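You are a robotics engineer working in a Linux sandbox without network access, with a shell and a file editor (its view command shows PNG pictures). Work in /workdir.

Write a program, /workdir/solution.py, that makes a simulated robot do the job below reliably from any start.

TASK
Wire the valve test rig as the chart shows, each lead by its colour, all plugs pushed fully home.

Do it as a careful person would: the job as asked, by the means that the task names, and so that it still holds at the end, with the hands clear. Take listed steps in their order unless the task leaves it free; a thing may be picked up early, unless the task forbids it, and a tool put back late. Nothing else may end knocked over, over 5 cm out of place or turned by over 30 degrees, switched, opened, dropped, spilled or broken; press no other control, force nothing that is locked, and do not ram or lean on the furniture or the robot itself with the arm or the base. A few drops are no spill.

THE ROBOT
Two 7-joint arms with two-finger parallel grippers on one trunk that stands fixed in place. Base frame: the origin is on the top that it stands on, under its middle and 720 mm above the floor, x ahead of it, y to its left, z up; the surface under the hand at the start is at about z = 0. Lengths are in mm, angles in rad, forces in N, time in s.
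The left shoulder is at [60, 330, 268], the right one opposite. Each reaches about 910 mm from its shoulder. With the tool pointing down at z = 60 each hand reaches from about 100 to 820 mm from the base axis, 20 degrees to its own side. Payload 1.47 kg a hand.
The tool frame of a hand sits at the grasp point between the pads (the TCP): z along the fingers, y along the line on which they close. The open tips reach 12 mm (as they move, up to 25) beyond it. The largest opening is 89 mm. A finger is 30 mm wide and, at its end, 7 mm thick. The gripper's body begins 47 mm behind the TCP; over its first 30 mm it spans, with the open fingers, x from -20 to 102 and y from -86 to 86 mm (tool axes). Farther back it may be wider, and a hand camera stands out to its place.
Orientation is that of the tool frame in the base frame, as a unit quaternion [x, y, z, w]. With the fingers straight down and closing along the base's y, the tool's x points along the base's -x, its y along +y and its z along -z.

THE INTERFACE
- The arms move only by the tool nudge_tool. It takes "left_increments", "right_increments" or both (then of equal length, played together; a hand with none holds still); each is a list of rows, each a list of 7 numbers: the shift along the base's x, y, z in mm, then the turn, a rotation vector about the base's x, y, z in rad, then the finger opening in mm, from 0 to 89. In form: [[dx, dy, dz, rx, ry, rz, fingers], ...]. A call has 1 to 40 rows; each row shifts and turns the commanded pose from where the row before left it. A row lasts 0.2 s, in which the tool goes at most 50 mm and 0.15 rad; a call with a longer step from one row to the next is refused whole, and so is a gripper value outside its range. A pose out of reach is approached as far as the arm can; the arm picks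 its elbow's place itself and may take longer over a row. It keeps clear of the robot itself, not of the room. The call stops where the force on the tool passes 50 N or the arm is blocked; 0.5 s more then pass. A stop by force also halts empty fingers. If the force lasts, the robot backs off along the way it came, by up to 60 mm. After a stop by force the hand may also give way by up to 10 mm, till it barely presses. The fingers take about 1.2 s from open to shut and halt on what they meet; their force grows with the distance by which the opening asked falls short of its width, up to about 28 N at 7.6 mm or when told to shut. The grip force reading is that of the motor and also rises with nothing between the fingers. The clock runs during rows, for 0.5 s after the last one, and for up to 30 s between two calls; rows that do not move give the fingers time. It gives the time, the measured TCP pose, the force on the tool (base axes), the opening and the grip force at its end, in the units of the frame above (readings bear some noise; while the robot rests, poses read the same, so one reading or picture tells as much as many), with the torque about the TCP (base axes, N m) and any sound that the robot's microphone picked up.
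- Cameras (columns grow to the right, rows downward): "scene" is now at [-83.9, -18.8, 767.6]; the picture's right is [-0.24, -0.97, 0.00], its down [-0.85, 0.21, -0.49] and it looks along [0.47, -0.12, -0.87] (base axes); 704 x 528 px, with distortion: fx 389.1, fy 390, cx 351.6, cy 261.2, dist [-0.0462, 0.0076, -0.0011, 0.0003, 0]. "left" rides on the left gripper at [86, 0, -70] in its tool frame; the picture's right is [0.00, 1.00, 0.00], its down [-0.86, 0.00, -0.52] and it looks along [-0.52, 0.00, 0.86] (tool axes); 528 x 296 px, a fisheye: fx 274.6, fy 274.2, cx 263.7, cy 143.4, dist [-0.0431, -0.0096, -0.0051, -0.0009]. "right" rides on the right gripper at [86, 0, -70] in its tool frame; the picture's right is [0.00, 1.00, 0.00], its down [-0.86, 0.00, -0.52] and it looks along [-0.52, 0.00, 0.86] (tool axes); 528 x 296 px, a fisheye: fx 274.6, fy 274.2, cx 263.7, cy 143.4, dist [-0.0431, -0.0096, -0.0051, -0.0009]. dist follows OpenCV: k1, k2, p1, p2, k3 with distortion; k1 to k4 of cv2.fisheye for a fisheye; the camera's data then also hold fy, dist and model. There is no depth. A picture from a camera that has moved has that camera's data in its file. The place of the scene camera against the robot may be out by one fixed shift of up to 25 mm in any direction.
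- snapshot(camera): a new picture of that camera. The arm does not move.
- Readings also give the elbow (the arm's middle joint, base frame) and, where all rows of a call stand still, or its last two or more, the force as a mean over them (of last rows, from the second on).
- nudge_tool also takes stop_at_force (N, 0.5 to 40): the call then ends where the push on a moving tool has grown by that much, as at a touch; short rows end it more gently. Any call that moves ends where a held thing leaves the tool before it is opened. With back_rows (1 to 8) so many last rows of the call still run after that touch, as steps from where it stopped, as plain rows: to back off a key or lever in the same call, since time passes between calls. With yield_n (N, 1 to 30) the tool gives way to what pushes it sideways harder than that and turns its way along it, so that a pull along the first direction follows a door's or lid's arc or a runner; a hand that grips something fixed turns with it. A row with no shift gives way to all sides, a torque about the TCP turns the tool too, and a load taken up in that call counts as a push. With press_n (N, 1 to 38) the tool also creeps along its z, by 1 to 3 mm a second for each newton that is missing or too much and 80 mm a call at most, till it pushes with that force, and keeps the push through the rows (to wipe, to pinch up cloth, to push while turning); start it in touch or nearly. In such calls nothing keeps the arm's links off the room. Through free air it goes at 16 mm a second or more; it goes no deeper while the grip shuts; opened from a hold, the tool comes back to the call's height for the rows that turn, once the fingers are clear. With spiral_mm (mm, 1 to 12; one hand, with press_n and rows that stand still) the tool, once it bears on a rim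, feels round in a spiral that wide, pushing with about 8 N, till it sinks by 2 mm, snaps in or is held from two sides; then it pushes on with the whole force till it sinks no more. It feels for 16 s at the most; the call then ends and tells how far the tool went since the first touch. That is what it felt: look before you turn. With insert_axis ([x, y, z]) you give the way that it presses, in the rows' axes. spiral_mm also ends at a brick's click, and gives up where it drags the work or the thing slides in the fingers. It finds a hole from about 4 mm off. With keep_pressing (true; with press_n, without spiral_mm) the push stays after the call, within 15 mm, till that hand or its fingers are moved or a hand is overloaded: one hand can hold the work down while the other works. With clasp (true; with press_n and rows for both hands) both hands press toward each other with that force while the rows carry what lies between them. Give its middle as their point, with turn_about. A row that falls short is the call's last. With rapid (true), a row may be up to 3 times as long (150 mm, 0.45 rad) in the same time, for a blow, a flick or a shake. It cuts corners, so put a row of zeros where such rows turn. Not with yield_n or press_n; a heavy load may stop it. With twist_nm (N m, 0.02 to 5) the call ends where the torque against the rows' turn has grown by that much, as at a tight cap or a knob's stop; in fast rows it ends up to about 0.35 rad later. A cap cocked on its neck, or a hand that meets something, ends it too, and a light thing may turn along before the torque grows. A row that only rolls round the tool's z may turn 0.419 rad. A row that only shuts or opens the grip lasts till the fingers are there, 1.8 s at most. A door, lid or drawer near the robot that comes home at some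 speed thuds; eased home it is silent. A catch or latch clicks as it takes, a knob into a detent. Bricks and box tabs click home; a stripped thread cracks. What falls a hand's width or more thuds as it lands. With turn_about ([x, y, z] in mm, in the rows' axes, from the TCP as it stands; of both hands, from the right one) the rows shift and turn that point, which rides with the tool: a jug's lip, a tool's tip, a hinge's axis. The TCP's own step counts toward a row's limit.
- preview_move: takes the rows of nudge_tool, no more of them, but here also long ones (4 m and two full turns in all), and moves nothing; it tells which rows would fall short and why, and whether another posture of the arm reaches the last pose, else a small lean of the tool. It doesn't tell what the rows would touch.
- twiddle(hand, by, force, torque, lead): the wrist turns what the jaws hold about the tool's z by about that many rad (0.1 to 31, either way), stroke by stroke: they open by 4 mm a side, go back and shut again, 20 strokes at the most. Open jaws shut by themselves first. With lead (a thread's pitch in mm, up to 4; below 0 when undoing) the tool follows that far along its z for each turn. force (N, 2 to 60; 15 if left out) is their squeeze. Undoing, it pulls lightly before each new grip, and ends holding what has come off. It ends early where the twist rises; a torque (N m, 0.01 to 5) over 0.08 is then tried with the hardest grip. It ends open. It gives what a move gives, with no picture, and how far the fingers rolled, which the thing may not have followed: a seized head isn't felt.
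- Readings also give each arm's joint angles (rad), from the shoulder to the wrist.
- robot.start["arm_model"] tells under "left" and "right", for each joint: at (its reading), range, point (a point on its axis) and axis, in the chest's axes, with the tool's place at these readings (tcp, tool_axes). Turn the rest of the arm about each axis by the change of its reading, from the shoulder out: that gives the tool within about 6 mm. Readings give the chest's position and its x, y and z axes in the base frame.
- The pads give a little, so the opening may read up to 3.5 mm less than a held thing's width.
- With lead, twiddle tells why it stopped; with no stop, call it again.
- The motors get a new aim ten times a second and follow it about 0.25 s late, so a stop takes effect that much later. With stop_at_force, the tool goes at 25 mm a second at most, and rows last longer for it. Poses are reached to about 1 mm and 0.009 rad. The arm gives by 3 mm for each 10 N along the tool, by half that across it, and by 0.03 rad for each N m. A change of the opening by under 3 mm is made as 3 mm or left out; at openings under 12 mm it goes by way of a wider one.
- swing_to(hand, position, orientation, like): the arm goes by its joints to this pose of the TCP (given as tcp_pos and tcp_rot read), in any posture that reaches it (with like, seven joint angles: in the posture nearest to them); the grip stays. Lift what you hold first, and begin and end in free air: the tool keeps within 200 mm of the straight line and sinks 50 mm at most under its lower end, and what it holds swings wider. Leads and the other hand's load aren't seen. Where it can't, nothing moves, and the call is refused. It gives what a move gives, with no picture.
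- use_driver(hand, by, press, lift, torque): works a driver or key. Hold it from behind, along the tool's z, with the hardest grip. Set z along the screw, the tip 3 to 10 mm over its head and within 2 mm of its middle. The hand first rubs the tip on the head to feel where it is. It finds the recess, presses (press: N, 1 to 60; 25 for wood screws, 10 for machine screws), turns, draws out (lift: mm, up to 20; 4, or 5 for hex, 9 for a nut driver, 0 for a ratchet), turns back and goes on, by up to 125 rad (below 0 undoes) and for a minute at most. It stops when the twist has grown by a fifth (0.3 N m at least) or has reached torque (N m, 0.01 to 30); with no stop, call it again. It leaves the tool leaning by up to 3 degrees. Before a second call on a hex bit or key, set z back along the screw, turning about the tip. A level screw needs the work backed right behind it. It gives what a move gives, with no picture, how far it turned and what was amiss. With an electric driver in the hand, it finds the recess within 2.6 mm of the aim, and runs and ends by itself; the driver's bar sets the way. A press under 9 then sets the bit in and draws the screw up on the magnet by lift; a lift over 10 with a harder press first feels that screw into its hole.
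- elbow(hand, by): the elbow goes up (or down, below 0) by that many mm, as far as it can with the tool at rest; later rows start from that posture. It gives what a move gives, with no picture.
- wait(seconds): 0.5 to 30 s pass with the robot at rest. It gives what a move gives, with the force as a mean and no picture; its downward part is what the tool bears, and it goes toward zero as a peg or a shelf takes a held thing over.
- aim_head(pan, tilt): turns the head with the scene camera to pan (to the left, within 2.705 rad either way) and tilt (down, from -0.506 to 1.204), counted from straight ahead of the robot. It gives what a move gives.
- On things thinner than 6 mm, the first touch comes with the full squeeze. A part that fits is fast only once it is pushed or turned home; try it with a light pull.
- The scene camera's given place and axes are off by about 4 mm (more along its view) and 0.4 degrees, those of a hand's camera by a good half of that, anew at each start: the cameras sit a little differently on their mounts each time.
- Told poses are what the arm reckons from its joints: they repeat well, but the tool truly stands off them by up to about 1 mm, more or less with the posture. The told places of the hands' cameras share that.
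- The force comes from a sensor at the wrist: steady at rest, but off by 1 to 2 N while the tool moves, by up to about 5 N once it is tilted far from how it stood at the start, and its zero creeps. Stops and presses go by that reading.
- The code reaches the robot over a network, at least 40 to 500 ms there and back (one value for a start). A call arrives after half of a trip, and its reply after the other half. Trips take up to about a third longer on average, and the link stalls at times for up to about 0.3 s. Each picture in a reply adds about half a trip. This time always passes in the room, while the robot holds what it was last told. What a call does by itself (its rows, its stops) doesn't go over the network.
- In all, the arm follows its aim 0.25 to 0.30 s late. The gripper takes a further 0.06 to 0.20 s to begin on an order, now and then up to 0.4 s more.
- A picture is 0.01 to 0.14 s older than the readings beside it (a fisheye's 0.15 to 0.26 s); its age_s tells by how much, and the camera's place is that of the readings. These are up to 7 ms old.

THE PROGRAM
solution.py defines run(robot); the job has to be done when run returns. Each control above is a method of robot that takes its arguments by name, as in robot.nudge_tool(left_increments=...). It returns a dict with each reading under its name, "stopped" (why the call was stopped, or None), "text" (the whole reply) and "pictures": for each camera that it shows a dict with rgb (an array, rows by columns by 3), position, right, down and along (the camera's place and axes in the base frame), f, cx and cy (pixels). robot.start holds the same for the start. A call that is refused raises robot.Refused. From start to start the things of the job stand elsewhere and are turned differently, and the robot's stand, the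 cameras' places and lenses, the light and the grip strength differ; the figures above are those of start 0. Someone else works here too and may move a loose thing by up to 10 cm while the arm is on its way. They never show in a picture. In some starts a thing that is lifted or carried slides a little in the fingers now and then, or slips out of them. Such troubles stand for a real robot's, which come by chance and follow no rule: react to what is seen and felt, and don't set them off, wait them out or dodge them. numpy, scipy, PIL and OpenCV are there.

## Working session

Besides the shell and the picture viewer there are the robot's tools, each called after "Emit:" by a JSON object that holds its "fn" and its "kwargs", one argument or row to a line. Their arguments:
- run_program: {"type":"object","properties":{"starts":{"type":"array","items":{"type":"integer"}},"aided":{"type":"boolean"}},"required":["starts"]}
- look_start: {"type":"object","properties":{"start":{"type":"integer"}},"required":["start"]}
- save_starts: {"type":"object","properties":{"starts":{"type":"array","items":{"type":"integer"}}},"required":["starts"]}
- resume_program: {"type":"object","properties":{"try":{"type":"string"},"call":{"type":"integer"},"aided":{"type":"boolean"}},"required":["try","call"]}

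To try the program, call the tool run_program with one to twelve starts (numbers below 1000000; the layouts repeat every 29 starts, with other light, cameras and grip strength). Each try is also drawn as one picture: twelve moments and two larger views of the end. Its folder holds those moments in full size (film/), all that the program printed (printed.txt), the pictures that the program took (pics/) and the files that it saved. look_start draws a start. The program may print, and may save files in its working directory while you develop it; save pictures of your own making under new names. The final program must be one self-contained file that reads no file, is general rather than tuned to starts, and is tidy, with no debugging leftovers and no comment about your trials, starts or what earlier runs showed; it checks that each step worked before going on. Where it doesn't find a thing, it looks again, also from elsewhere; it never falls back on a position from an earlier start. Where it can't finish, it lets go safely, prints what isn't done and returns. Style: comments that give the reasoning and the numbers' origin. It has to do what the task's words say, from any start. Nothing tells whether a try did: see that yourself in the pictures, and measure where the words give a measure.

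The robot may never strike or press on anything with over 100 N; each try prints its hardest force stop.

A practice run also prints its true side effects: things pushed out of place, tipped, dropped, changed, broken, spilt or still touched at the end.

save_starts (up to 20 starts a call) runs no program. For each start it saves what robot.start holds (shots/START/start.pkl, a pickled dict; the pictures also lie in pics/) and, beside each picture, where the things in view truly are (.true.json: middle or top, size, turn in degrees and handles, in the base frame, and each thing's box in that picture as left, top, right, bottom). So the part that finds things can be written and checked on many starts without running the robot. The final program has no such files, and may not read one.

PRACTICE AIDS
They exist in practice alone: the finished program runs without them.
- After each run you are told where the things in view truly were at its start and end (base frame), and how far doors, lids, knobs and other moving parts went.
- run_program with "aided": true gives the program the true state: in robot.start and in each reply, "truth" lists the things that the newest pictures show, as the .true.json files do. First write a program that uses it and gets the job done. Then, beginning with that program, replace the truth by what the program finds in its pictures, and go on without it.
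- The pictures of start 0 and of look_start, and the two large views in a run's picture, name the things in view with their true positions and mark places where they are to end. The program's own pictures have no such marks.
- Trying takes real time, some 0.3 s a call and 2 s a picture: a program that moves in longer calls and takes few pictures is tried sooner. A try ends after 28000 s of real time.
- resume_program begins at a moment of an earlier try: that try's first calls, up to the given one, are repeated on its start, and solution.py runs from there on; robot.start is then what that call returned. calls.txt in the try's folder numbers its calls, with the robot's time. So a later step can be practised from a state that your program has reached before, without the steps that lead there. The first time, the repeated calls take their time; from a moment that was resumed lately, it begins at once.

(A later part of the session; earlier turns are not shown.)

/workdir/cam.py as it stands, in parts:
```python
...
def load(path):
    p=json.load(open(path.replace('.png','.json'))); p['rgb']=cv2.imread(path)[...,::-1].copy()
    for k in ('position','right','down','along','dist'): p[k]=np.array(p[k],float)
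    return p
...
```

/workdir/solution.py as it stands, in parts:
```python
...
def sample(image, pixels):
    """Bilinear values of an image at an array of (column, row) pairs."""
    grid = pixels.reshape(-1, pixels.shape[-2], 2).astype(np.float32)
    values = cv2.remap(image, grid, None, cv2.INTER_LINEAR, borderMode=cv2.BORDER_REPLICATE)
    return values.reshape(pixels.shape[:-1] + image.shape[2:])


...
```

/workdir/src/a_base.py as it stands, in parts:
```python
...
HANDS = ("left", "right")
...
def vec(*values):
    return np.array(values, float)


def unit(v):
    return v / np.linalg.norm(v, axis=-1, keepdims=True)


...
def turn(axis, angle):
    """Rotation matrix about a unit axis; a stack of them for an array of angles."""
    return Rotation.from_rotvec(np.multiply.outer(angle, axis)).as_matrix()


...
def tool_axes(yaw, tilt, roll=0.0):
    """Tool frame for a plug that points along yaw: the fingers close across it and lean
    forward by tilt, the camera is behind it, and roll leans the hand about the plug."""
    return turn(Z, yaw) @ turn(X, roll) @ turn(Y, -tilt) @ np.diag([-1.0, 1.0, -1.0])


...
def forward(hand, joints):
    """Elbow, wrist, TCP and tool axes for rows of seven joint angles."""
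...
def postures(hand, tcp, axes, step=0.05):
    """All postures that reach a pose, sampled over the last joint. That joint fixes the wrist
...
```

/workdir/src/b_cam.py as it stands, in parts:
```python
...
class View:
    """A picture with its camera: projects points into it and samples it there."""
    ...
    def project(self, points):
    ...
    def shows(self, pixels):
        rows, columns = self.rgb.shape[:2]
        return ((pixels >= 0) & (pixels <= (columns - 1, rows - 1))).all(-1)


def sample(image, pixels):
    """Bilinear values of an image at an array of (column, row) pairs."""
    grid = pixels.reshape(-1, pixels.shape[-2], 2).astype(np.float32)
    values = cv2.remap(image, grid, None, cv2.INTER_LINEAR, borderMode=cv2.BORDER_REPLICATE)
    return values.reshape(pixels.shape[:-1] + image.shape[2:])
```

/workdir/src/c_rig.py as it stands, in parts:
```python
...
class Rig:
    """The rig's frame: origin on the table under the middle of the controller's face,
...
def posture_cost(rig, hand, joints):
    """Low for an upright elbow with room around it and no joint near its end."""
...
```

```bash
cd /workdir && cat > t4.py <<'EOF'
exec(open('src/a_base.py').read()); exec(open('src/b_cam.py').read()); exec(open('src/c_rig.py').read())
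import pickle
np.set_printoptions(precision=2,suppress=True,linewidth=170)
d=np.radians
for s in (0,9):
    for v in pickle.load(open(f'runs/012_start{s}/views.pkl','rb')):
        if v['cam']=='right': print(s,v['tag'],v['r']['right_tcp_pos'],v['r']['right_joint angles'],v['r']['right_elbow'])
p=vec(250,-225,190);Q=postures('right',p,tool_axes(0,d(10))); c=posture_cost(Rig(450,-100),'right',Q)+(Q[:,6]>0.8)*20
for i in c.argsort()[:4]: print(c[i],Q[i],[a[0].round() for a in forward('right',Q[i])[:2]])
EOF
python3 t4.py; cat runs/012_start9/calls.txt | head -12
```

```text
0 park [280.1, -280.3, 449.9] [0.391, -0.496, -0.218, 1.826, 0.094, 2.098, -2.538] [-23.1, -376.1, 550.0]
0 panel [280.2, -280.3, 449.9] [0.391, -0.496, -0.218, 1.826, 0.094, 2.098, -2.538] [-23.1, -376.1, 550.0]
0 inner [249.9, -224.9, 259.7] [0.827, -0.6, -0.394, 2.433, -0.002, 1.653, -2.599] [-10.1, -436.0, 537.2]
0 outer [300.1, -360.1, 260.3] [-0.152, -0.712, -0.058, 2.534, 0.072, 1.456, -2.477] [-90.0, -309.9, 524.1]
9 park [292.5, -258.7, 447.3] [0.316, -0.461, -0.115, 1.815, 0.117, 2.058, -2.553] [-18.2, -361.9, 554.0]
9 panel [292.5, -258.7, 447.2] [0.316, -0.461, -0.115, 1.815, 0.117, 2.056, -2.553] [-18.2, -361.9, 554.0]
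9 inner [292.6, -253.0, 407.0] [0.368, -0.482, -0.138, 1.953, 0.105, 1.969, -2.585] [-21.0, -369.0, 552.0]
9 outer [299.9, -360.0, 260.5] [-0.15, -0.714, -0.059, 2.536, 0.072, 1.454, -2.48] [-91.1, -309.9, 524.0]
0.9908720686894926 [-0.55 -0.73  0.71  2.6  -2.61 -1.01 -0.2 ] [array([ -63., -214.,  513.]), array([ 280., -240.,  446.])]
1.0017529844195232 [-0.6  -0.76  0.73  2.61 -2.58 -1.03 -0.25] [array([ -64., -203.,  507.]), array([ 280., -244.,  446.])]
1.0077568288489431 [-0.5  -0.7   0.69  2.6  -2.65 -0.99 -0.15] [array([ -62., -224.,  518.]), array([ 281., -236.,  446.])]
1.051375285323832 [-0.45 -0.67  0.67  2.59 -2.68 -0.98 -0.1 ] [array([ -61., -234.,  523.]), array([ 282., -233.,  446.])]
1 2.2 s nudge_tool
2 4.5 s swing_to
3 10.7 s swing_to
4 11.9 s aim_head
5 12.0 s snapshot
6 12.1 s snapshot
7 12.1 s snapshot
8 14.3 s swing_to
9 16.3 s nudge_tool
10 16.4 s snapshot
11 16.4 s snapshot
12 18.0 s swing_to
```

View /workdir/runs/012_start9/film.png

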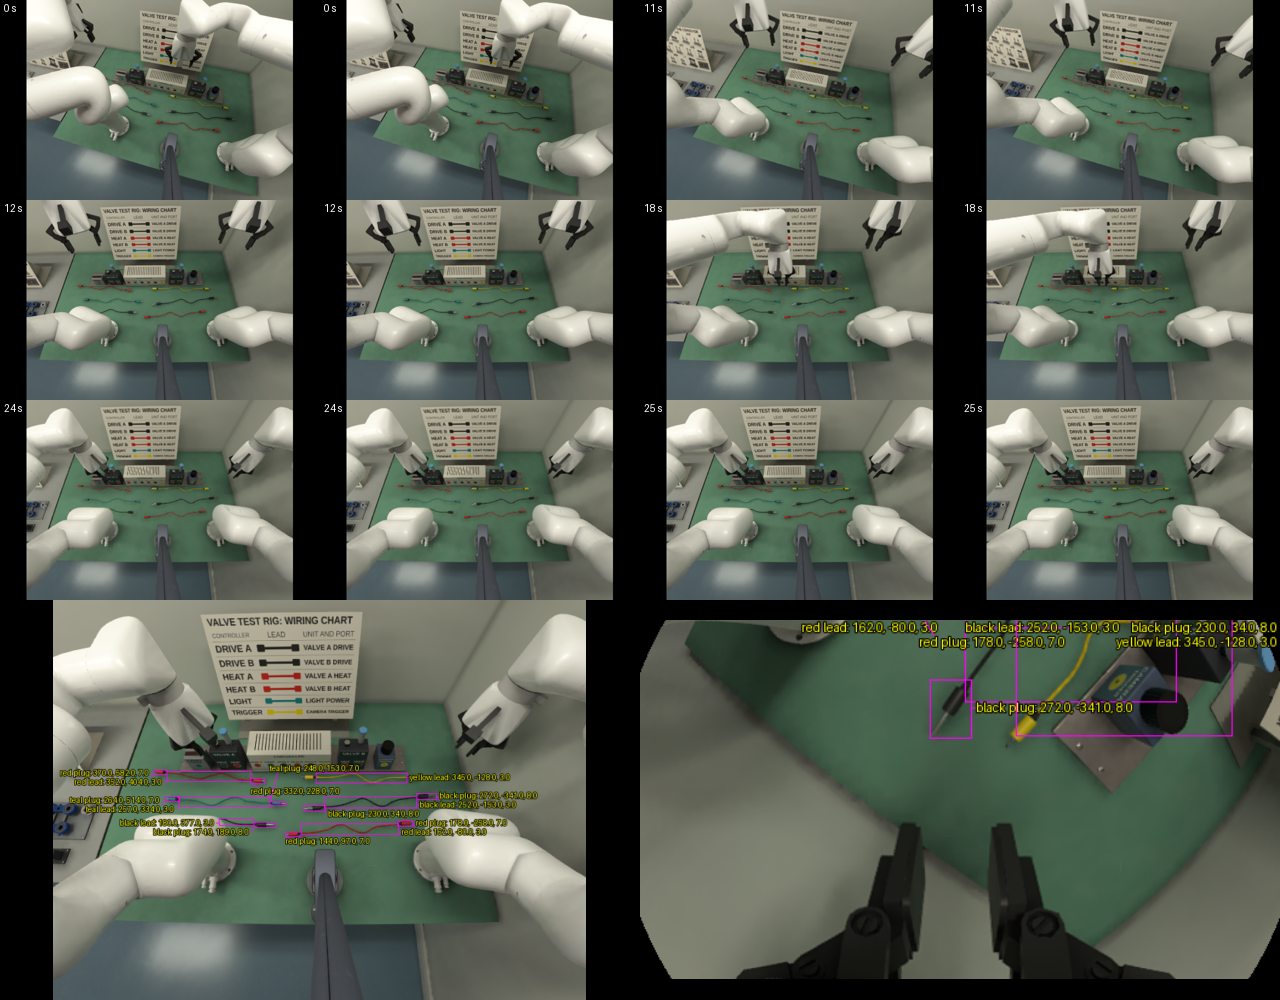

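```bash
cd /workdir && cat > t5.py <<'EOF'
import pickle,cv2,numpy as np,sys
rows=[]
for s,tags in ((5,[('park','left'),('park','right'),('panel','left')]),(6,[('park','left'),('inner','right'),('outer','right')]),(8,[('park','right'),('inner','left'),('outer','left')])):
    V={(v['tag'],v['cam']):v for v in pickle.load(open(f'runs/012_start{s}/views.pkl','rb'))}
    rows.append(np.hstack([np.asarray(V[t]['pic']['rgb']) for t in tags]))
sc=[np.asarray([v for v in pickle.load(open(f'runs/012_start{s}/views.pkl','rb')) if v['cam']=='scene'][0]['pic']['rgb'])[130:400,88:616] for s in (5,6,8)]
cv2.imwrite('v/m1.png',np.vstack(rows+[np.hstack(sc)])[...,::-1])
EOF
python3 t5.py
```

```text
(no output)
```

View /workdir/v/m1.png

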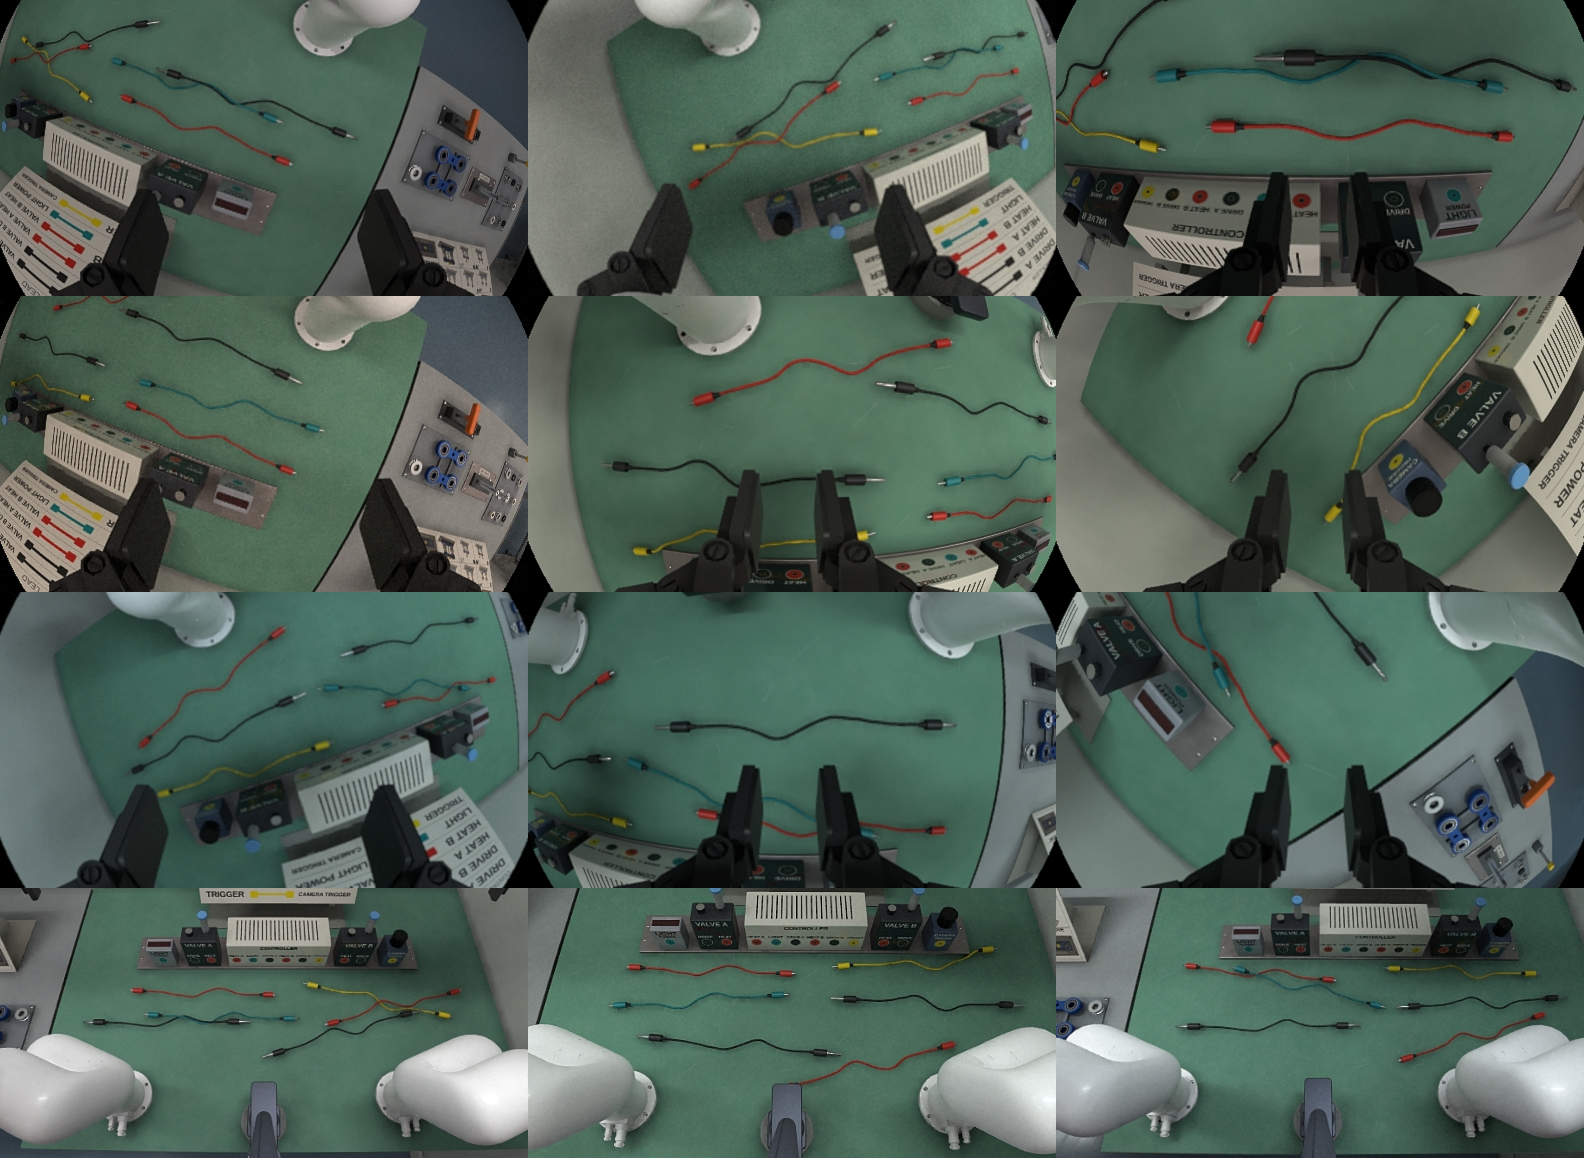

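```bash
cd /workdir && cat > t6.py <<'EOF'
exec(open('src/a_base.py').read()); exec(open('src/b_cam.py').read()); exec(open('src/c_rig.py').read())
import pickle,collections
np.set_printoptions(precision=2,suppress=True,linewidth=170)
S=collections.defaultdict(list); tabs=[]
import matplotlib; matplotlib.use('agg'); import matplotlib.pyplot as plt
EOF
python3 -c "import matplotlib" ; cat > t6.py <<'EOF'
exec(open('src/a_base.py').read()); exec(open('src/b_cam.py').read()); exec(open('src/c_rig.py').read())
import pickle,collections
np.set_printoptions(precision=2,suppress=True,linewidth=170)
S=collections.defaultdict(list); tabs=[]; H=[]
for s in range(10):
    h=np.zeros((300,300))
    for v in pickle.load(open(f'runs/012_start{s}/views.pkl','rb')):
        w=View(v['pic']); img=cv2.GaussianBlur(w.rgb,(0,0),.7)
        g=np.stack(np.meshgrid(np.arange(130,340,2.),np.arange(-450,450,2.),[5.]),-1)[:,:,0]
        u=w.project(g); ok=w.shows(u); c=sample(img,u)[ok]
        gr=(c[:,1]>1.2*c[:,0])&(c[:,1]>1.05*c[:,2])&(c[:,1]>30); t=np.median(c[gr],0); tabs.append(t)
        L=np.log((c+4)/(t+4)); h+=np.histogram2d(L[:,2]-L[:,1],L[:,0]-L[:,1],300,[[-2.5,2.5],[-2,3]])[0]
        for th in v['truth']:
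            if 'plug' in th['name']:
                u=w.project(np.array([th['centre']],float))
                if w.shows(u)[0] and np.linalg.norm(w.position-th['centre'])<420:
                    L=np.log((sample(img,u[None])[0,0]+4)/(t+4)); S[th['name']].append([L[0]-L[1],L[2]-L[1],L[1]])
    H.append(np.clip(np.log1p(h)*45,0,255).astype('u1'))
tabs=np.array(tabs); print('table',np.percentile(tabs,[0,50,100],axis=0),np.percentile(np.log(tabs[:,[0,2]]/tabs[:,1:2]),[0,50,100],axis=0))
for k,v in S.items(): print(k,len(v),np.percentile(v,[10,25,50,75,90],axis=0).T.tolist().__repr__()[:0],'\n',np.percentile(v,[10,25,50,75,90],axis=0).T)
for h in H: h[150,::4]=120; h[::4,120]=120; h[::60,::2][:]|=60; h[::2,::60]|=60
cv2.imwrite('v/m1.png',np.vstack([np.hstack(H[:5]),np.hstack(H[5:])]))
EOF
python3 t6.py
```

```text
table [[ 49.91  70.67  58.38]
 [ 75.5  107.95  88.08]
 [ 96.55 137.9  111.92]] [[-0.48 -0.33]
 [-0.34 -0.21]
 [-0.28 -0.11]]
black plug 71  
 [[ 0.24  0.29  0.32  0.34  0.34]
 [ 0.06  0.11  0.14  0.16  0.17]
 [-1.25 -1.12 -0.81 -0.64 -0.54]]
red plug 69  
 [[ 1.1   1.29  1.4   1.48  1.56]
 [ 0.01  0.03  0.07  0.09  0.1 ]
 [-1.14 -1.02 -0.85 -0.69 -0.6 ]]
teal plug 45  
 [[-0.7  -0.61 -0.48 -0.42 -0.33]
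 [ 0.17  0.18  0.18  0.19  0.19]
 [-0.26 -0.19 -0.1  -0.01  0.04]]Traceback (most recent call last):
  File "<string>", line 1, in <module>
    import matplotlib
ModuleNotFoundError: No module named 'matplotlib'
```

View /workdir/v/m1.png

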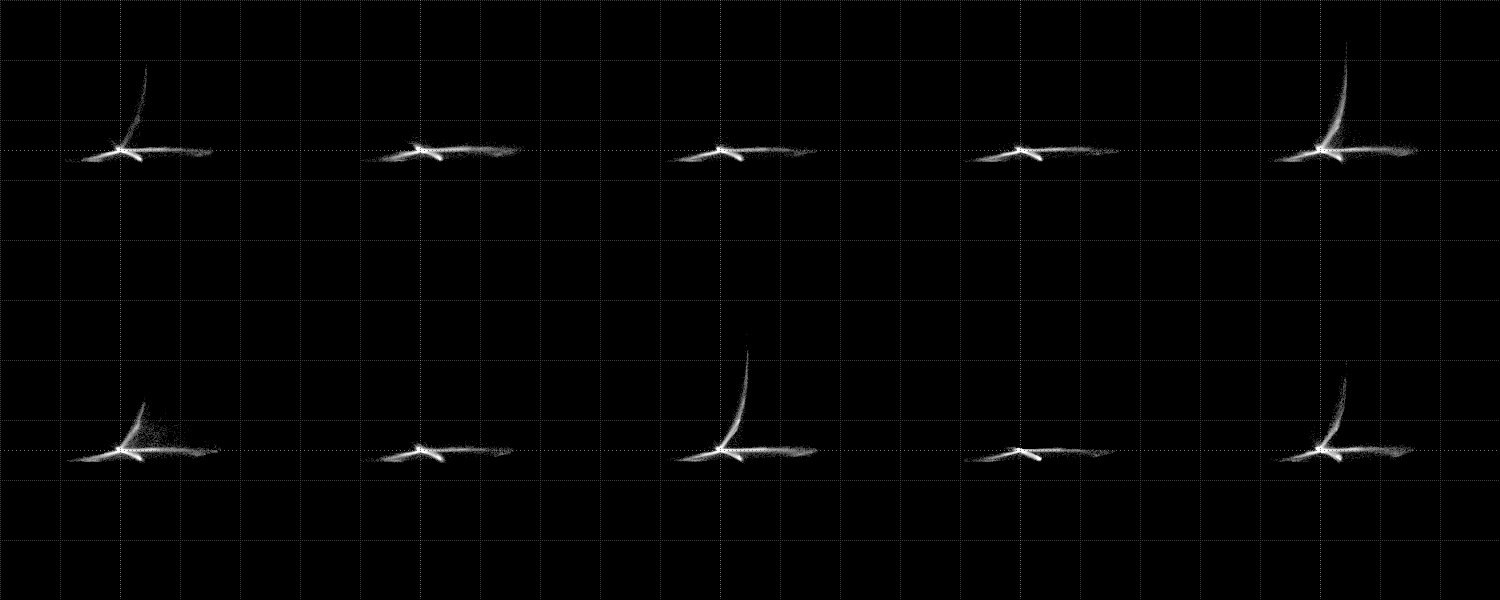

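```bash
cd /workdir && cat > src/x_exp3.py <<'EOF'

np.set_printoptions(precision=1,suppress=True,linewidth=200)
LOG=open('log.txt','w')
def log(*a): print(*a,file=LOG,flush=True)
def run(robot):
    st={'r':robot.start}; d=np.radians; rig=Rig(423.7,-137.6)
    def cur(h): r=st['r']; return np.array(r[h+'_tcp_pos'])
    def swing(h,p,R):
        Q=postures(h,p,R); c=posture_cost(rig,h,Q)+(Q[:,6]>0.8)*20+(abs(Q[:,4])>1.7)*20
        st['r']=robot.swing_to(hand=h,position=[float(v) for v in p],orientation=Rotation.from_matrix(R).as_quat().tolist(),like=Q[c.argmin()].tolist())
    def move(h,dd,op,step=20,**kw):
        n=int(np.ceil(np.linalg.norm(dd)/step)) or 1
        st['r']=robot.nudge_tool(**{h+'_increments':[list(dd/n)+[0,0,0,op]]*n},**kw); return st['r']
    def probe(h,tag,p,R,op,dist):
        swing(h,p,R); move(h,0*X,op)
        r=move(h,dist*X,op,step=2,stop_at_force=2.5)
        log(tag,(cur(h)-rig.origin),bool(r['stopped']),r[h+'_force'])
        move(h,p-cur(h),op)
    swing('left',vec(280,300,450),tool_axes(d(20),d(-20)))
    h='right'
    swing(h,vec(300,-150,200),tool_axes(d(-90),0))
    for z in (125,110,95,80,70,60,45): probe(h,'side ctrl',vec(345,-150,z),tool_axes(d(-90),0),24,70)
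    probe(h,'side ctrl closed',vec(345,-150,45),tool_axes(d(-90),0),0,70)
    move(h,60*Z,24)
    for z in (45,): probe(h,'side valve',vec(345,-345,z),tool_axes(d(-90),0),24,70)
    move(h,vec(-30,0,80),0)
    for name,y in (('heatB',-182.5),('driveB',-227.5),('cam',-315),('ctrl',-112.5)):
        for t in (0,6,12):
            try: probe(h,f'{name} tilt {t}',vec(360,-137.6+y,61+15*np.sin(d(t))-3),tool_axes(0,d(t)),14,60)
            except Exception as e: log(name,t,str(e)[:80])
    move(h,vec(-30,0,80),0); swing(h,vec(280,-330,450),tool_axes(d(-20),d(-20)))
    h='left'
    for name,y in (('heatA',182.5),('driveA',227.5),('light',315)):
        swing(h,vec(330,-137.6+y,140),tool_axes(0,0))
        for t in (0,6,12):
            try: probe(h,f'{name} tilt {t}',vec(360,-137.6+y,61+15*np.sin(d(t))-3),tool_axes(0,d(t)),14,60)
            except Exception as e: log(name,t,str(e)[:80])
EOF
cat src/a_base.py src/b_cam.py src/c_rig.py src/x_exp3.py > solution.py
```

```text
(no output)
```

Emit:
{"fn": "run_program", "kwargs": {
  "starts": [0],
  "aided": true
}}

```text
start 0: the program ran to its end; ended at 267 s after 129 calls; force stops 2, the hardest at 89 N; side effects: none; picture: runs/013_start0/film.png
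truly, at the start (base frame, mm): black lead middle [288.0, -375.0, 3.0]; black plug middle [298.0, -186.0, 8.0], turned 7.0 degrees; black plug middle [277.0, -563.0, 8.0], turned 39.0 degrees; black lead middle [202.0, 99.0, 3.0]; black plug middle [197.0, -89.0, 8.0], turned 163.0 degrees; black plug middle [203.0, 288.0, 8.0], turned 171.0 degrees; red lead middle [375.0, 128.0, 3.0]; red plug middle [364.0, -50.0, 7.0], turned 171.0 degrees; red plug middle [384.0, 306.0, 7.0], turned 162.0 degrees; red lead middle [164.0, -257.0, 3.0]; red plug middle [160.0, -78.0, 7.0], turned 56.0 degrees; red plug middle [166.0, -435.0, 7.0], turned 41.0 degrees; teal lead middle [291.0, 119.0, 3.0]; teal plug middle [268.0, -60.0, 7.0], turned 11.0 degrees; teal plug middle [313.0, 298.0, 7.0], turned 167.0 degrees; yellow lead middle [363.0, -415.0, 3.0]
truly, at the end (base frame, mm): black lead middle [288.0, -375.0, 3.0]; black plug middle [298.0, -186.0, 8.0], turned 7.0 degrees; black plug middle [277.0, -563.0, 8.0], turned 39.0 degrees; black lead middle [202.0, 99.0, 3.0]; black plug middle [197.0, -89.0, 8.0], turned 163.0 degrees; black plug middle [203.0, 288.0, 8.0], turned 171.0 degrees; red lead middle [375.0, 128.0, 3.0]; red plug middle [364.0, -50.0, 7.0], turned 171.0 degrees; red plug middle [384.0, 306.0, 7.0], turned 162.0 degrees; red lead middle [164.0, -257.0, 3.0]; red plug middle [160.0, -78.0, 7.0], turned 56.0 degrees; red plug middle [166.0, -435.0, 7.0], turned 41.0 degrees; teal lead middle [291.0, 119.0, 3.0]; teal plug middle [268.0, -60.0, 7.0], turned 11.0 degrees; teal plug middle [313.0, 298.0, 7.0], turned 167.0 degrees; yellow lead middle [363.0, -415.0, 3.0]
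```

```bash
cd /workdir && cat runs/013_start0/log.txt
```

```text
side ctrl [-19.5 -12.3 124.9] True [-1.5, -0.7, 0.9]
side ctrl [-26.6 -12.2 109.6] True [-0.5, -0.3, 0.7]
side ctrl [-26.6 -12.1  94.7] True [-0.5, -0.1, 0.2]
side ctrl [-33.3 -12.1  80.9] True [0.2, -0.4, 1.3]
side ctrl [-44.4 -12.4  70.9] True [-0.4, -0.9, 0.8]
side ctrl [-62.6 -12.7  60.5] True [-0.5, -0.6, 1.1]
side ctrl [-63.7 -12.8  45.4] True [-1.1, -0.1, 0.8]
side ctrl closed [-52.3 -12.6  45.6] True [-0.5, -0.7, 0.5]
side valve [ -57.2 -156.8   63.8] True [0.4, 0.5, 0.1]
heatB tilt 0 [ -22.3 -182.6   57.2] True [-0.4, 0.0, 0.2]
heatB tilt 6 [ -18.1 -182.5   59.1] True [0.2, -0.3, 0.2]
heatB tilt 12 [ -20.7 -182.5   60.8] True [-0.8, -0.5, 0.3]
driveB tilt 0 [ -35.4 -227.4   57.9] True [0.8, -0.5, 0.6]
driveB tilt 6 [ -26.4 -227.4   59.2] True [-0.7, -0.8, 0.8]
driveB tilt 12 [ -20.5 -228.2   60.5] True [-0.4, -0.4, -0.1]
cam tilt 0 [ -16.5 -314.9   57.5] True [0.1, -0.2, 1.0]
cam tilt 6 [ -18.1 -315.3   59.8] True [-0.2, -0.5, 0.6]
cam tilt 12 [ -20.5 -315.2   60.4] True [-0.1, -0.3, 0.4]
ctrl tilt 0 [ -18.1 -113.2   57.5] True [0.2, 0.0, 0.2]
ctrl tilt 6 [ -18.2 -112.1   59.3] True [0.0, -0.5, 0.5]
ctrl tilt 12 [ -20.5 -112.7   60.6] True [-0.4, -0.5, 0.7]
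heatA tilt 0 [-35.5 182.9  57.9] True [-0.5, 0.4, 0.3]
heatA tilt 6 [-27.2 183.1  59.4] True [0.0, 0.3, 0.2]
heatA tilt 12 [-20.6 182.6  60.7] True [-1.0, 0.3, 0.4]
driveA tilt 0 [-22.4 227.2  58.4] True [-1.0, 0.4, 0.5]
driveA tilt 6 [-18.2 227.7  59.4] True [-0.9, 0.4, 0.4]
driveA tilt 12 [-20.7 227.8  61.2] True [-0.7, 0.2, 0.0]
light tilt 0 [-16.9 315.   58. ] True [0.0, 0.5, 0.3]
light tilt 6 [-18.3 315.6  59.4] True [-0.9, 0.5, 0.5]
light tilt 12 [-20.8 315.4  61. ] True [-0.8, 0.5, 0.5]
```

```bash
cd /workdir && cat > src/b_cam.py <<'EOF'


# ------------------------------------------------------------------------------- pictures

def sample(image, pixels):
    """Bilinear values of an image at an array of (column, row) pairs."""
    flat = pixels.reshape(-1, 2).astype(np.float32)
    grid = np.resize(flat, (len(flat) // 1024 + 1, 1024, 2))      # remap limits both sides
    values = cv2.remap(image, grid, None, cv2.INTER_LINEAR, borderMode=cv2.BORDER_REPLICATE)
    return values.reshape((-1,) + image.shape[2:])[:len(flat)].reshape(
        pixels.shape[:-1] + image.shape[2:])


def ramp(value, none, full):
    return np.clip((value - none) / (full - none), 0, 1)


def grid(*ranges):
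    """All combinations of the ranges' values, one to a row."""
    return np.stack(np.meshgrid(*ranges, indexing="ij"), -1).reshape(-1, len(ranges)).astype(float)


def climb(score, start, steps, rounds=4):
    """Local maximum of a vectorised score, by ever finer grids of five values to an axis."""
    best, offsets = np.array(start, float), grid(*[np.arange(-2, 3)] * len(steps)) * steps
    for _ in range(rounds):
        values = score(best + offsets)
        best, offsets = best + offsets[values.argmax()], offsets / 2
    return best, values.max()


class View:
    """A picture with its camera. mount is a shift and a turn that correct the camera's told
    place, in its own axes; hand is (TCP, tool axes, opening) if it rides on a gripper."""

    def __init__(self, picture, mount=None, hand=None):
        self.picture, self.hand = picture, hand
        self.position = np.array(picture["position"], float)
        self.axes = np.array([picture["right"], picture["down"], picture["along"]], float).T
        if mount is not None:
            self.position = self.position + self.axes @ mount[:3]
            self.axes = self.axes @ Rotation.from_rotvec(mount[3:]).as_matrix()

    def project(self, points):
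        x, y, z = np.moveaxis((points - self.position) @ self.axes, -1, 0)
        lens, k = self.picture, self.picture["dist"]
        r = np.maximum(np.hypot(x, y), 1e-9)
        angle = np.minimum(np.arctan2(r, z), 1.25)
        if lens["model"] == "fisheye":
            t = angle * angle
            scale = angle * (1 + t * (k[0] + t * (k[1] + t * (k[2] + t * k[3])))) / r
        else:
            t = np.tan(angle) ** 2
            scale = np.sqrt(t) * (1 + t * (k[0] + t * k[1])) / r
        return np.stack([lens["cx"] + lens["f"] * x * scale,
                         lens["cy"] + lens["fy"] * y * scale], -1)

    def pixel_size(self, points):
        return np.linalg.norm(points - self.position, axis=-1) / self.picture["f"]

    @cached_property
    def clear(self):
        """1 where the picture shows the room: inside its edge and not behind the own fingers."""
        rows, columns = np.shape(self.picture["rgb"])[:2]
        mask = np.zeros((rows, columns), np.uint8)
        mask[1:-1, 1:-1] = 1
        if self.hand is not None:
            # The fisheye's image circle ends at 0.96 of its focal length.
            v, u = np.mgrid[:rows, :columns]
            mask[np.hypot(u - self.picture["cx"], v - self.picture["cy"])
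                 > 0.94 * self.picture["f"]] = 0
            tcp, axes, opening = self.hand
            tip = finger_tip(opening)
            for side in (1, -1):
                # Fingertip, finger and knuckle: reach outward, and ends behind the tip.
                for wide, near, far in ((8.5, -0.5, 20), (14.5, 13, 50), (33, 48, 62), (52, 60, 85)):
                    corners = grid((-15.5, 0, 15.5), (-0.3, wide), (tip - near, tip - far))
                    corners = (corners + Y * opening / 2) * (1, side, 1)
                    outline = np.round(self.project(tcp + corners @ axes.T)).astype(np.int32)
                    cv2.fillConvexPoly(mask, cv2.convexHull(outline), 0)
        return mask.astype(np.float32)

    @cached_property
    def paint(self):
        """How much each pixel has of each lead's colour, and of the bare mat. Colours are log
        ratios to the green mat, which cancels light and cast: red/green is +1.5 on red, -0.6 on
        teal and +0.33 on anything grey, blue/green is -1.3 on yellow. Each ramp passes one half
        where the lead covers half a pixel."""
        rgb = cv2.GaussianBlur(np.asarray(self.picture["rgb"], np.float32), (0, 0), 0.7) + 4
        r, g, b = np.moveaxis(rgb, -1, 0)
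        green = (g > 1.18 * r) & (g > 1.08 * b) & (g > 30)
        if green.sum() < 200:
            green = g > 0
        u, v = (np.log(c / g) - np.median(np.log(c / g)[green]) for c in (r, b))
        mat = ramp(np.hypot(u, v), 0.16, 0.08)
        # The mat's brightness nearby tells a black lead from a shadow.
        light = ((cv2.GaussianBlur(g * mat, (0, 0), 9) + 0.01 * np.median(g[green]))
                 / (cv2.GaussianBlur(mat, (0, 0), 9) + 0.01))
        yellow = ramp(v, -0.25, -0.9)
        maps = {"red": np.minimum(ramp(u, 0.42, 0.86), ramp(v, -0.6, -0.3)),
                "teal": np.minimum(ramp(u, -0.1, -0.38), ramp(v, -0.08, 0.04)),
                "yellow": yellow,
                "black": np.minimum.reduce([ramp(g / light, 0.88, 0.52), ramp(u, 0.02, 0.16),
                                            ramp(u, 0.62, 0.42), ramp(v, -0.15, -0.03)]),
                "mat": mat}
        return {name: (shade * self.clear).astype(np.float32) for name, shade in maps.items()}

    def shade(self, colour, points):
        return sample(self.paint[colour], self.project(points))

    def shows(self, points):
        return sample(self.clear, self.project(points)) > 0.5


def finger_tip(opening):
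    """How far the fingertips stand beyond the TCP: they swing on links 55 mm long."""
    return np.sqrt(55.0 ** 2 - (opening / 2 - 9.0) ** 2) - 30.0


def calibrate_mount(views):
    """The correction of a hand camera's place that fits the outline of its own open fingers.
    The brightest of several pictures gives the dark fingers a light ground all round."""
    tcp, axes, opening = views[-1].hand
    picture, half = views[-1].picture, opening / 2
    bright = np.max([np.asarray(view.picture["rgb"], np.float32)[..., 1] for view in views], 0)
    # Straight edges of a finger in the tool frame: from, to, outward, number of points.
    edges = (((15, half + 2, 10.8), (15, half + 5.5, 10.8), Z, 6),
             ((15, half + 7.15, 10), (15, half + 7.15, -1), Y, 10),
             ((15, half + 8.1, -8), (15, half + 8.1, -21), Y, 10),
             ((11, half, 11.47), (-11, half, 11.47), Z, 14),
             ((-14.95, half, 6), (-14.95, half, -15), -X, 14))
    points, outward, along = np.moveaxis(np.array(
        [np.array([point, out, unit(np.subtract(b, a))]) * (1, side, 1) @ axes.T
         for side in (1, -1) for a, b, out, count in edges for point in np.linspace(a, b, count)]),
        1, 0)
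    points = points + tcp
    told = View(picture)
    pixels = told.project(points)
    normal = unit(told.project(points + 0.1 * along) - pixels)[:, ::-1] * (1, -1)
    normal *= np.sign((normal * (told.project(points + 0.1 * outward) - pixels)).sum(1))[:, None]

    # Coarse: the shift in the picture and along the view with dark inside and light outside.
    shifts, logs, best = grid(np.arange(-20, 21), np.arange(-20, 21)), np.log(bright + 15), -np.inf
    for depth in np.arange(-9, 9.1, 1.5):
        at = View(picture, vec(0, 0, depth, 0, 0, 0)).project(points) + shifts[:, None]
        inside = sample(logs, at - 2 * normal)
        fit = (np.minimum(sample(logs, at + 2 * normal) - inside, 0.7) - inside).mean(1)
        if fit.max() > best:
            best, pixels = fit.max(), at[fit.argmax()]
            mount = np.r_[-0.4 * shifts[fit.argmax()], depth, 0, 0, 0]     # 0.4 mm to a pixel

    # Fine: each edge to a fraction of a pixel, weighed against the told place's accuracy.
    across = np.arange(-4, 4.01, 0.25)
    for _ in range(3):
        profile = sample(bright, pixels[:, None] + across[:, None] * normal[:, None])
        dark, light = profile[:, :5].mean(1), profile[:, -5:].mean(1)
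        share = np.clip((profile - dark[:, None]) / np.maximum(light - dark, 1)[:, None], -0.1, 1.1)
        edge = pixels + (4.125 - 0.25 * share.sum(1))[:, None] * normal

        def misfit(guess):
            off = ((View(picture, guess).project(points) - edge) * normal).sum(1)
            return np.r_[off * (light - dark > 25) / 0.5, guess[:3] / 3, guess[3:] / 0.004]

        mount = optimize.least_squares(misfit, mount, loss="soft_l1",
                                       x_scale=[1, 1, 1, 0.01, 0.01, 0.01]).x
        pixels = View(picture, mount).project(points)
    return mount
EOF
sed -i '1i from functools import cached_property\nfrom itertools import permutations\n' src/a_base.py && head -12 src/a_base.py
cat > dev.py <<'EOF'
import pickle,glob,json,sys,time
for f in sorted(glob.glob('/workdir/src/[a-w]_*.py')): exec(compile(open(f).read(),f,'exec'))
np.set_printoptions(precision=2,suppress=True,linewidth=190)
def hand_of(r,h): return np.array(r[h+'_tcp_pos']),Rotation.from_quat(r[h+'_tcp_rot']).as_matrix(),r[h+'_opening']
def load12(s):
    D=pickle.load(open(f'/workdir/runs/012_start{s}/views.pkl','rb')); st=pickle.load(open(f'/workdir/shots/{s}/start.pkl','rb'))
    M={'scene':None}
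    for h in HANDS:
        M[h]=calibrate_mount([View(st['pictures'][h],hand=hand_of(st,h))]+[View(v['pic'],hand=hand_of(v['r'],h)) for v in D if v['cam']==h and v['tag']=='park'])
    V={(v['tag'],v['cam']):View(v['pic'],M[v['cam']],None if v['cam']=='scene' else hand_of(v['r'],v['cam'])) for v in D}
    T={(t['name'].split()[0],tuple(t['centre'])) for v in D for t in v['truth'] if 'plug' in t['name']}
    return V,M,T
def painted(v):
    p=v.paint
    im=p['red'][...,None]*vec(255,0,0)+p['teal'][...,None]*vec(0,200,255)+p['yellow'][...,None]*vec(255,255,0)+p['black'][...,None]*vec(255,255,255)+p['mat'][...,None]*vec(0,60,0)+(1-v.clear)[...,None]*vec(70,0,70)
    return np.clip(im,0,255).astype('u1')
def save(name,im): cv2.imwrite('/workdir/v/'+name,np.ascontiguousarray(im[...,::-1]))
EOF
cat > t7.py <<'EOF'
exec(open('dev.py').read())
rows=[]
for s,tags in ((5,[('park','left'),('park','right'),('panel','left')]),(6,[('park','left'),('inner','right'),('outer','right')]),(8,[('park','right'),('inner','left'),('park','scene')])):
    V,M,T=load12(s); print(M)
    rows.append(np.hstack([painted(V[t])[-296:,-528:] if t[1]!='scene' else painted(V[t])[100:396,88:616] for t in tags]))
save('m1.png',np.vstack(rows))
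EOF
python3 t7.py
```

```text
from functools import cached_property
from itertools import permutations

import cv2
import numpy as np
from scipy import ndimage, optimize, sparse
from scipy.sparse import csgraph
from scipy.spatial.transform import Rotation

HANDS = ("left", "right")
SIDE = {"left": 1.0, "right": -1.0}
X, Y, Z = np.eye(3)
{'scene': None, 'left': array([ 0.21, -0.76,  3.23, -0.  ,  0.  ,  0.  ]), 'right': array([ 2.73,  1.31, -1.25, -0.  ,  0.02, -0.  ])}
{'scene': None, 'left': array([-0.66,  2.81,  3.21, -0.01, -0.  , -0.  ]), 'right': array([ 1.2 , -0.28, -3.35,  0.01,  0.  , -0.  ])}
{'scene': None, 'left': array([ 0.23, -0.13, -0.41,  0.  ,  0.01, -0.  ]), 'right': array([-0.06, -1.85,  8.17, -0.  , -0.  , -0.  ])}
```

View /workdir/v/m1.png

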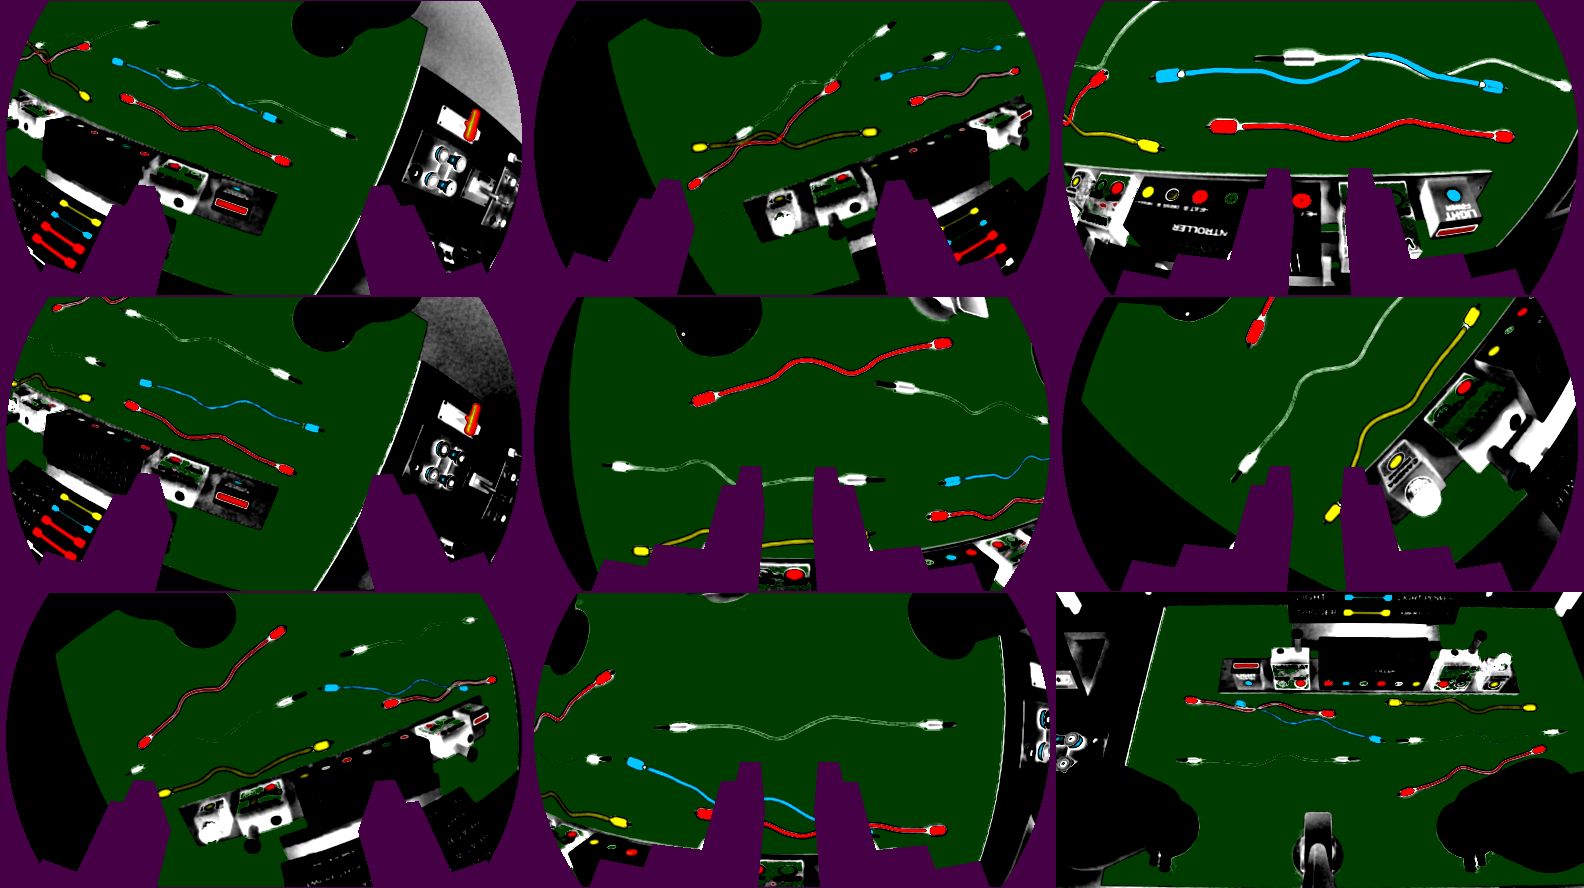

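```bash
cd /workdir && python3 - <<'EOF'
s=open('src/b_cam.py').read()
s=s.replace('''        yellow = ramp(v, -0.25, -0.9)
''','''        grey = np.minimum(ramp(u, 0.62, 0.42), ramp(v, -0.15, -0.03))
''').replace('''"yellow": yellow,
                "black": np.minimum.reduce([ramp(g / light, 0.88, 0.52), ramp(u, 0.02, 0.16),
                                            ramp(u, 0.62, 0.42), ramp(v, -0.15, -0.03)]),
''','''"yellow": ramp(v, -0.25, -0.9),
                "black": np.minimum.reduce([ramp(g / light, 0.88, 0.52), ramp(u, 0.0, 0.13), grey]),
                "dark line": np.minimum.reduce([ramp(g / light, 0.95, 0.72), ramp(u, -0.08, 0.0),
                                                ramp(u, 0.36, 0.26), grey]),
''')
open('src/b_cam.py','w').write(s)
EOF
cat > src/c_rig.py <<'EOF'


# ------------------------------------------------------------------------------- the rig

# Sockets as (place along the rig from the controller's middle, to the left; lead colour).
SOCKETS = {
    "LIGHT POWER": (315.0, "teal"), "VALVE A DRIVE": (227.5, "black"),
    "VALVE A HEAT": (182.5, "red"), "HEAT A": (112.5, "red"), "LIGHT": (67.5, "teal"),
    "DRIVE A": (22.5, "black"), "HEAT B": (-22.5, "red"), "DRIVE B": (-67.5, "black"),
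    "TRIGGER": (-112.5, "yellow"), "VALVE B HEAT": (-182.5, "red"),
    "VALVE B DRIVE": (-227.5, "black"), "CAMERA TRIGGER": (-315.0, "yellow"),
}
# The chart: controller socket, and the unit's port that its lead goes to.
CHART = (("DRIVE A", "VALVE A DRIVE"), ("DRIVE B", "VALVE B DRIVE"), ("HEAT A", "VALVE A HEAT"),
         ("HEAT B", "VALVE B HEAT"), ("LIGHT", "LIGHT POWER"), ("TRIGGER", "CAMERA TRIGGER"))
SOCKET_HEIGHT, DISC_RADIUS = 40.0, 11.0

# Fixed things as boxes (low corner, high corner) in the rig's frame.
FIXTURES = np.array([
    [[0, 280, 0], [60, 350, 88]],            # light
    [[0, 158, 0], [60, 252, 122]],           # valve A
    [[22, 168, 0], [50, 240, 190]],          # its syringe and knob
    [[0, -137, 0], [100, 137, 103]],         # controller
    [[0, -252, 0], [60, -158, 122]],         # valve B
    [[22, -242, 0], [50, -170, 190]],        # its syringe and knob
    [[0, -350, 0], [60, -280, 130]],         # camera
    [[110, -215, 0], [300, 215, 500]],       # chart
    [[290, -900, 0], [900, 900, 2000]],      # wall behind
    [[-900, -900, 0], [900, -595, 2000]],    # wall on the right
    [[-300, 640, 0], [300, 1200, 60]],       # work on the next bench
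    [[-60, 740, 0], [300, 1200, 400]],       # its chart
], float)
PLATE = np.array([[[-13, -385, 0], [110, 385, 6]]], float)      # the units stand on it
MAT = np.array([[-420, -590], [150, 590]], float)               # where a plug may lie


class Rig:
    """The rig's frame: origin on the table under the middle of the controller's face,
    x into the sockets."""

    def __init__(self, x, y, yaw=0.0):
        self.origin, self.yaw, self.axes = vec(x, y, 0.0), yaw, turn(Z, yaw)
        self.inward = self.axes[:, 0]

    def to_base(self, points):
        return self.origin + np.asarray(points, float) @ self.axes.T

    def from_base(self, points):
        return (points - self.origin) @ self.axes

    def socket(self, name):
        return self.to_base([0.0, SOCKETS[name][0], SOCKET_HEIGHT])


def disc_contrast(view, places, edge):
    """For rows of (x, y, z, yaw) of the rig: the summed contrast of the eight coloured socket
    discs, between rings that run edge mm inside and outside their rims."""
    angle = np.arange(12) * np.pi / 6
    ring = np.multiply.outer([DISC_RADIUS - edge, DISC_RADIUS + edge],
                             [np.cos(angle), np.sin(angle)]).transpose(1, 0, 2)
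    x, y, z, yaw = places.T[:, :, None, None]
    total = 0
    for offset, colour in SOCKETS.values():
        if colour != "black":
            along = offset + ring[0]
            points = np.stack([x - along * np.sin(yaw), y + along * np.cos(yaw),
                               z + SOCKET_HEIGHT + ring[1]], -1)
            shade = view.shade(colour, points).mean(-1)
            total = total + shade[:, 0] - shade[:, 1]
    return total


def find_rig(views, near=None):
    """The rig that fits the socket discs in these views best, or None if few of them fit."""
    def fit(edge):
        return lambda places: sum(disc_contrast(view, np.insert(places, 2, 0, 1), edge)
                                  for view in views)

    if near is None:
        places = grid(np.arange(300, 520, 5), np.arange(-340, 260, 5), [0])
    else:
        places = grid(*[np.arange(-45, 46, 3)] * 2, [0]) + np.r_[near.origin[:2], near.yaw]
    best, score = climb(fit(4), places[fit(4)(places).argmax()], (2, 2, 0.015), 2)
    if score < 1.8:
        return None
    return Rig(*climb(fit(1.5), best, (1, 1, 0.006))[0])


def scene_mount(picture, rig):
    """The shift of the scene camera's place that puts the socket discs where the rig is."""
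    view = View(picture)

    def fit(edge):
        return lambda places: disc_contrast(view, np.insert(places, 3, rig.yaw, 1), edge)

    places = rig.origin + grid(*[np.arange(-36, 37, 4)] * 3)
    seen = climb(fit(2.5), places[fit(4)(places).argmax()], (2, 2, 2), 3)[0]
    return np.r_[(rig.origin - seen) @ view.axes, 0, 0, 0]
EOF
cat > t8.py <<'EOF'
exec(open('dev.py').read())
out={}
for s in range(10):
    V,M,T=load12(s); t=time.time()
    r0=find_rig([V['park','scene']]); r1=find_rig([V['park',h] for h in HANDS],r0); r2=find_rig([V['panel','left']],r1)
    m=scene_mount(V['park','scene'].picture,r2)
    f=lambda r: None if r is None else np.r_[r.origin[:2],np.degrees(r.yaw)]
    sc=[disc_contrast(V[k],np.r_[r.origin,r.yaw][None],4)[0] for k,r in ((('park','scene'),r0),(('park','left'),r1),(('park','right'),r1),(('panel','left'),r2))]
    print(s,f(r0),f(r1),f(r2),m[:3],np.array(sc),round(time.time()-t,1))
    out[s]=(np.r_[r2.origin[:2],r2.yaw],m)
pickle.dump(out,open('rigs12.pkl','wb'))
EOF
python3 t8.py
```

```text
0 [ 409.75 -124.62    0.17] [ 418.75 -141.62    0.  ] [ 421.38 -131.88    0.95] [ 6.48 -9.05 -3.08] [6.23 0.18 2.4  4.4 ] 0.3
1 [404.88 -39.25  -0.09] [417.5  -39.12   0.09] [419.   -36.38   0.3 ] [ -2.   -10.38  -8.5 ] [5.67 2.09 2.66 4.89] 0.3
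2 [ 426.38 -139.62    0.09] [ 421.75 -140.12   -0.04] [ 422.12 -134.25    0.6 ] [-6.5   5.01 -7.17] [6.75 0.63 2.57 4.58] 0.2
3 [ 424.62 -142.88   -0.13] [ 417.5  -140.88   -0.43] [ 423.12 -136.12    0.47] [ -7.99   2.92 -10.63] [5.53 0.35 2.5  4.67] 0.2
4 [410.38   7.5   -0.04] [421.75  11.     0.13] [421.5   13.5    0.47] [-5.99 -9.01 -4.18] [5.17 1.93 2.11 6.88] 0.2
5 [408.62 -37.88  -0.04] [422.38 -34.25   0.13] [422.75 -37.12   0.09] [ -0.5  -10.29 -10.73] [4.66 2.1  1.58 5.53] 0.2
6 [426.   -29.88  -0.21] [419.25 -34.5   -0.56] [422.62 -37.38  -0.17] [  6.99   4.71 -10.32] [6.33 1.31 1.69 5.54] 0.2
7 [ 371.5  -139.5    -0.39] [ 369.62 -138.     -0.04] [ 372.38 -136.62    0.39] [ -6.01   1.07 -14.72] [5.28 0.56 1.7  5.69] 0.2
8 [ 421.25 -133.25    0.09] [ 421.88 -138.75    0.09] [ 421.12 -134.88    0.64] [  1.49   5.26 -27.52] [3.57 0.85 2.22 4.38] 0.2Traceback (most recent call last):
  File "/workdir/t8.py", line 8, in <module>
    sc=[disc_contrast(V[k],np.r_[r.origin,r.yaw][None],4)[0] for k,r in ((('park','scene'),r0),(('park','left'),r1),(('park','right'),r1),(('panel','left'),r2))]
                                 ^^^^^^^^
AttributeError: 'NoneType' object has no attribute 'origin'
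```

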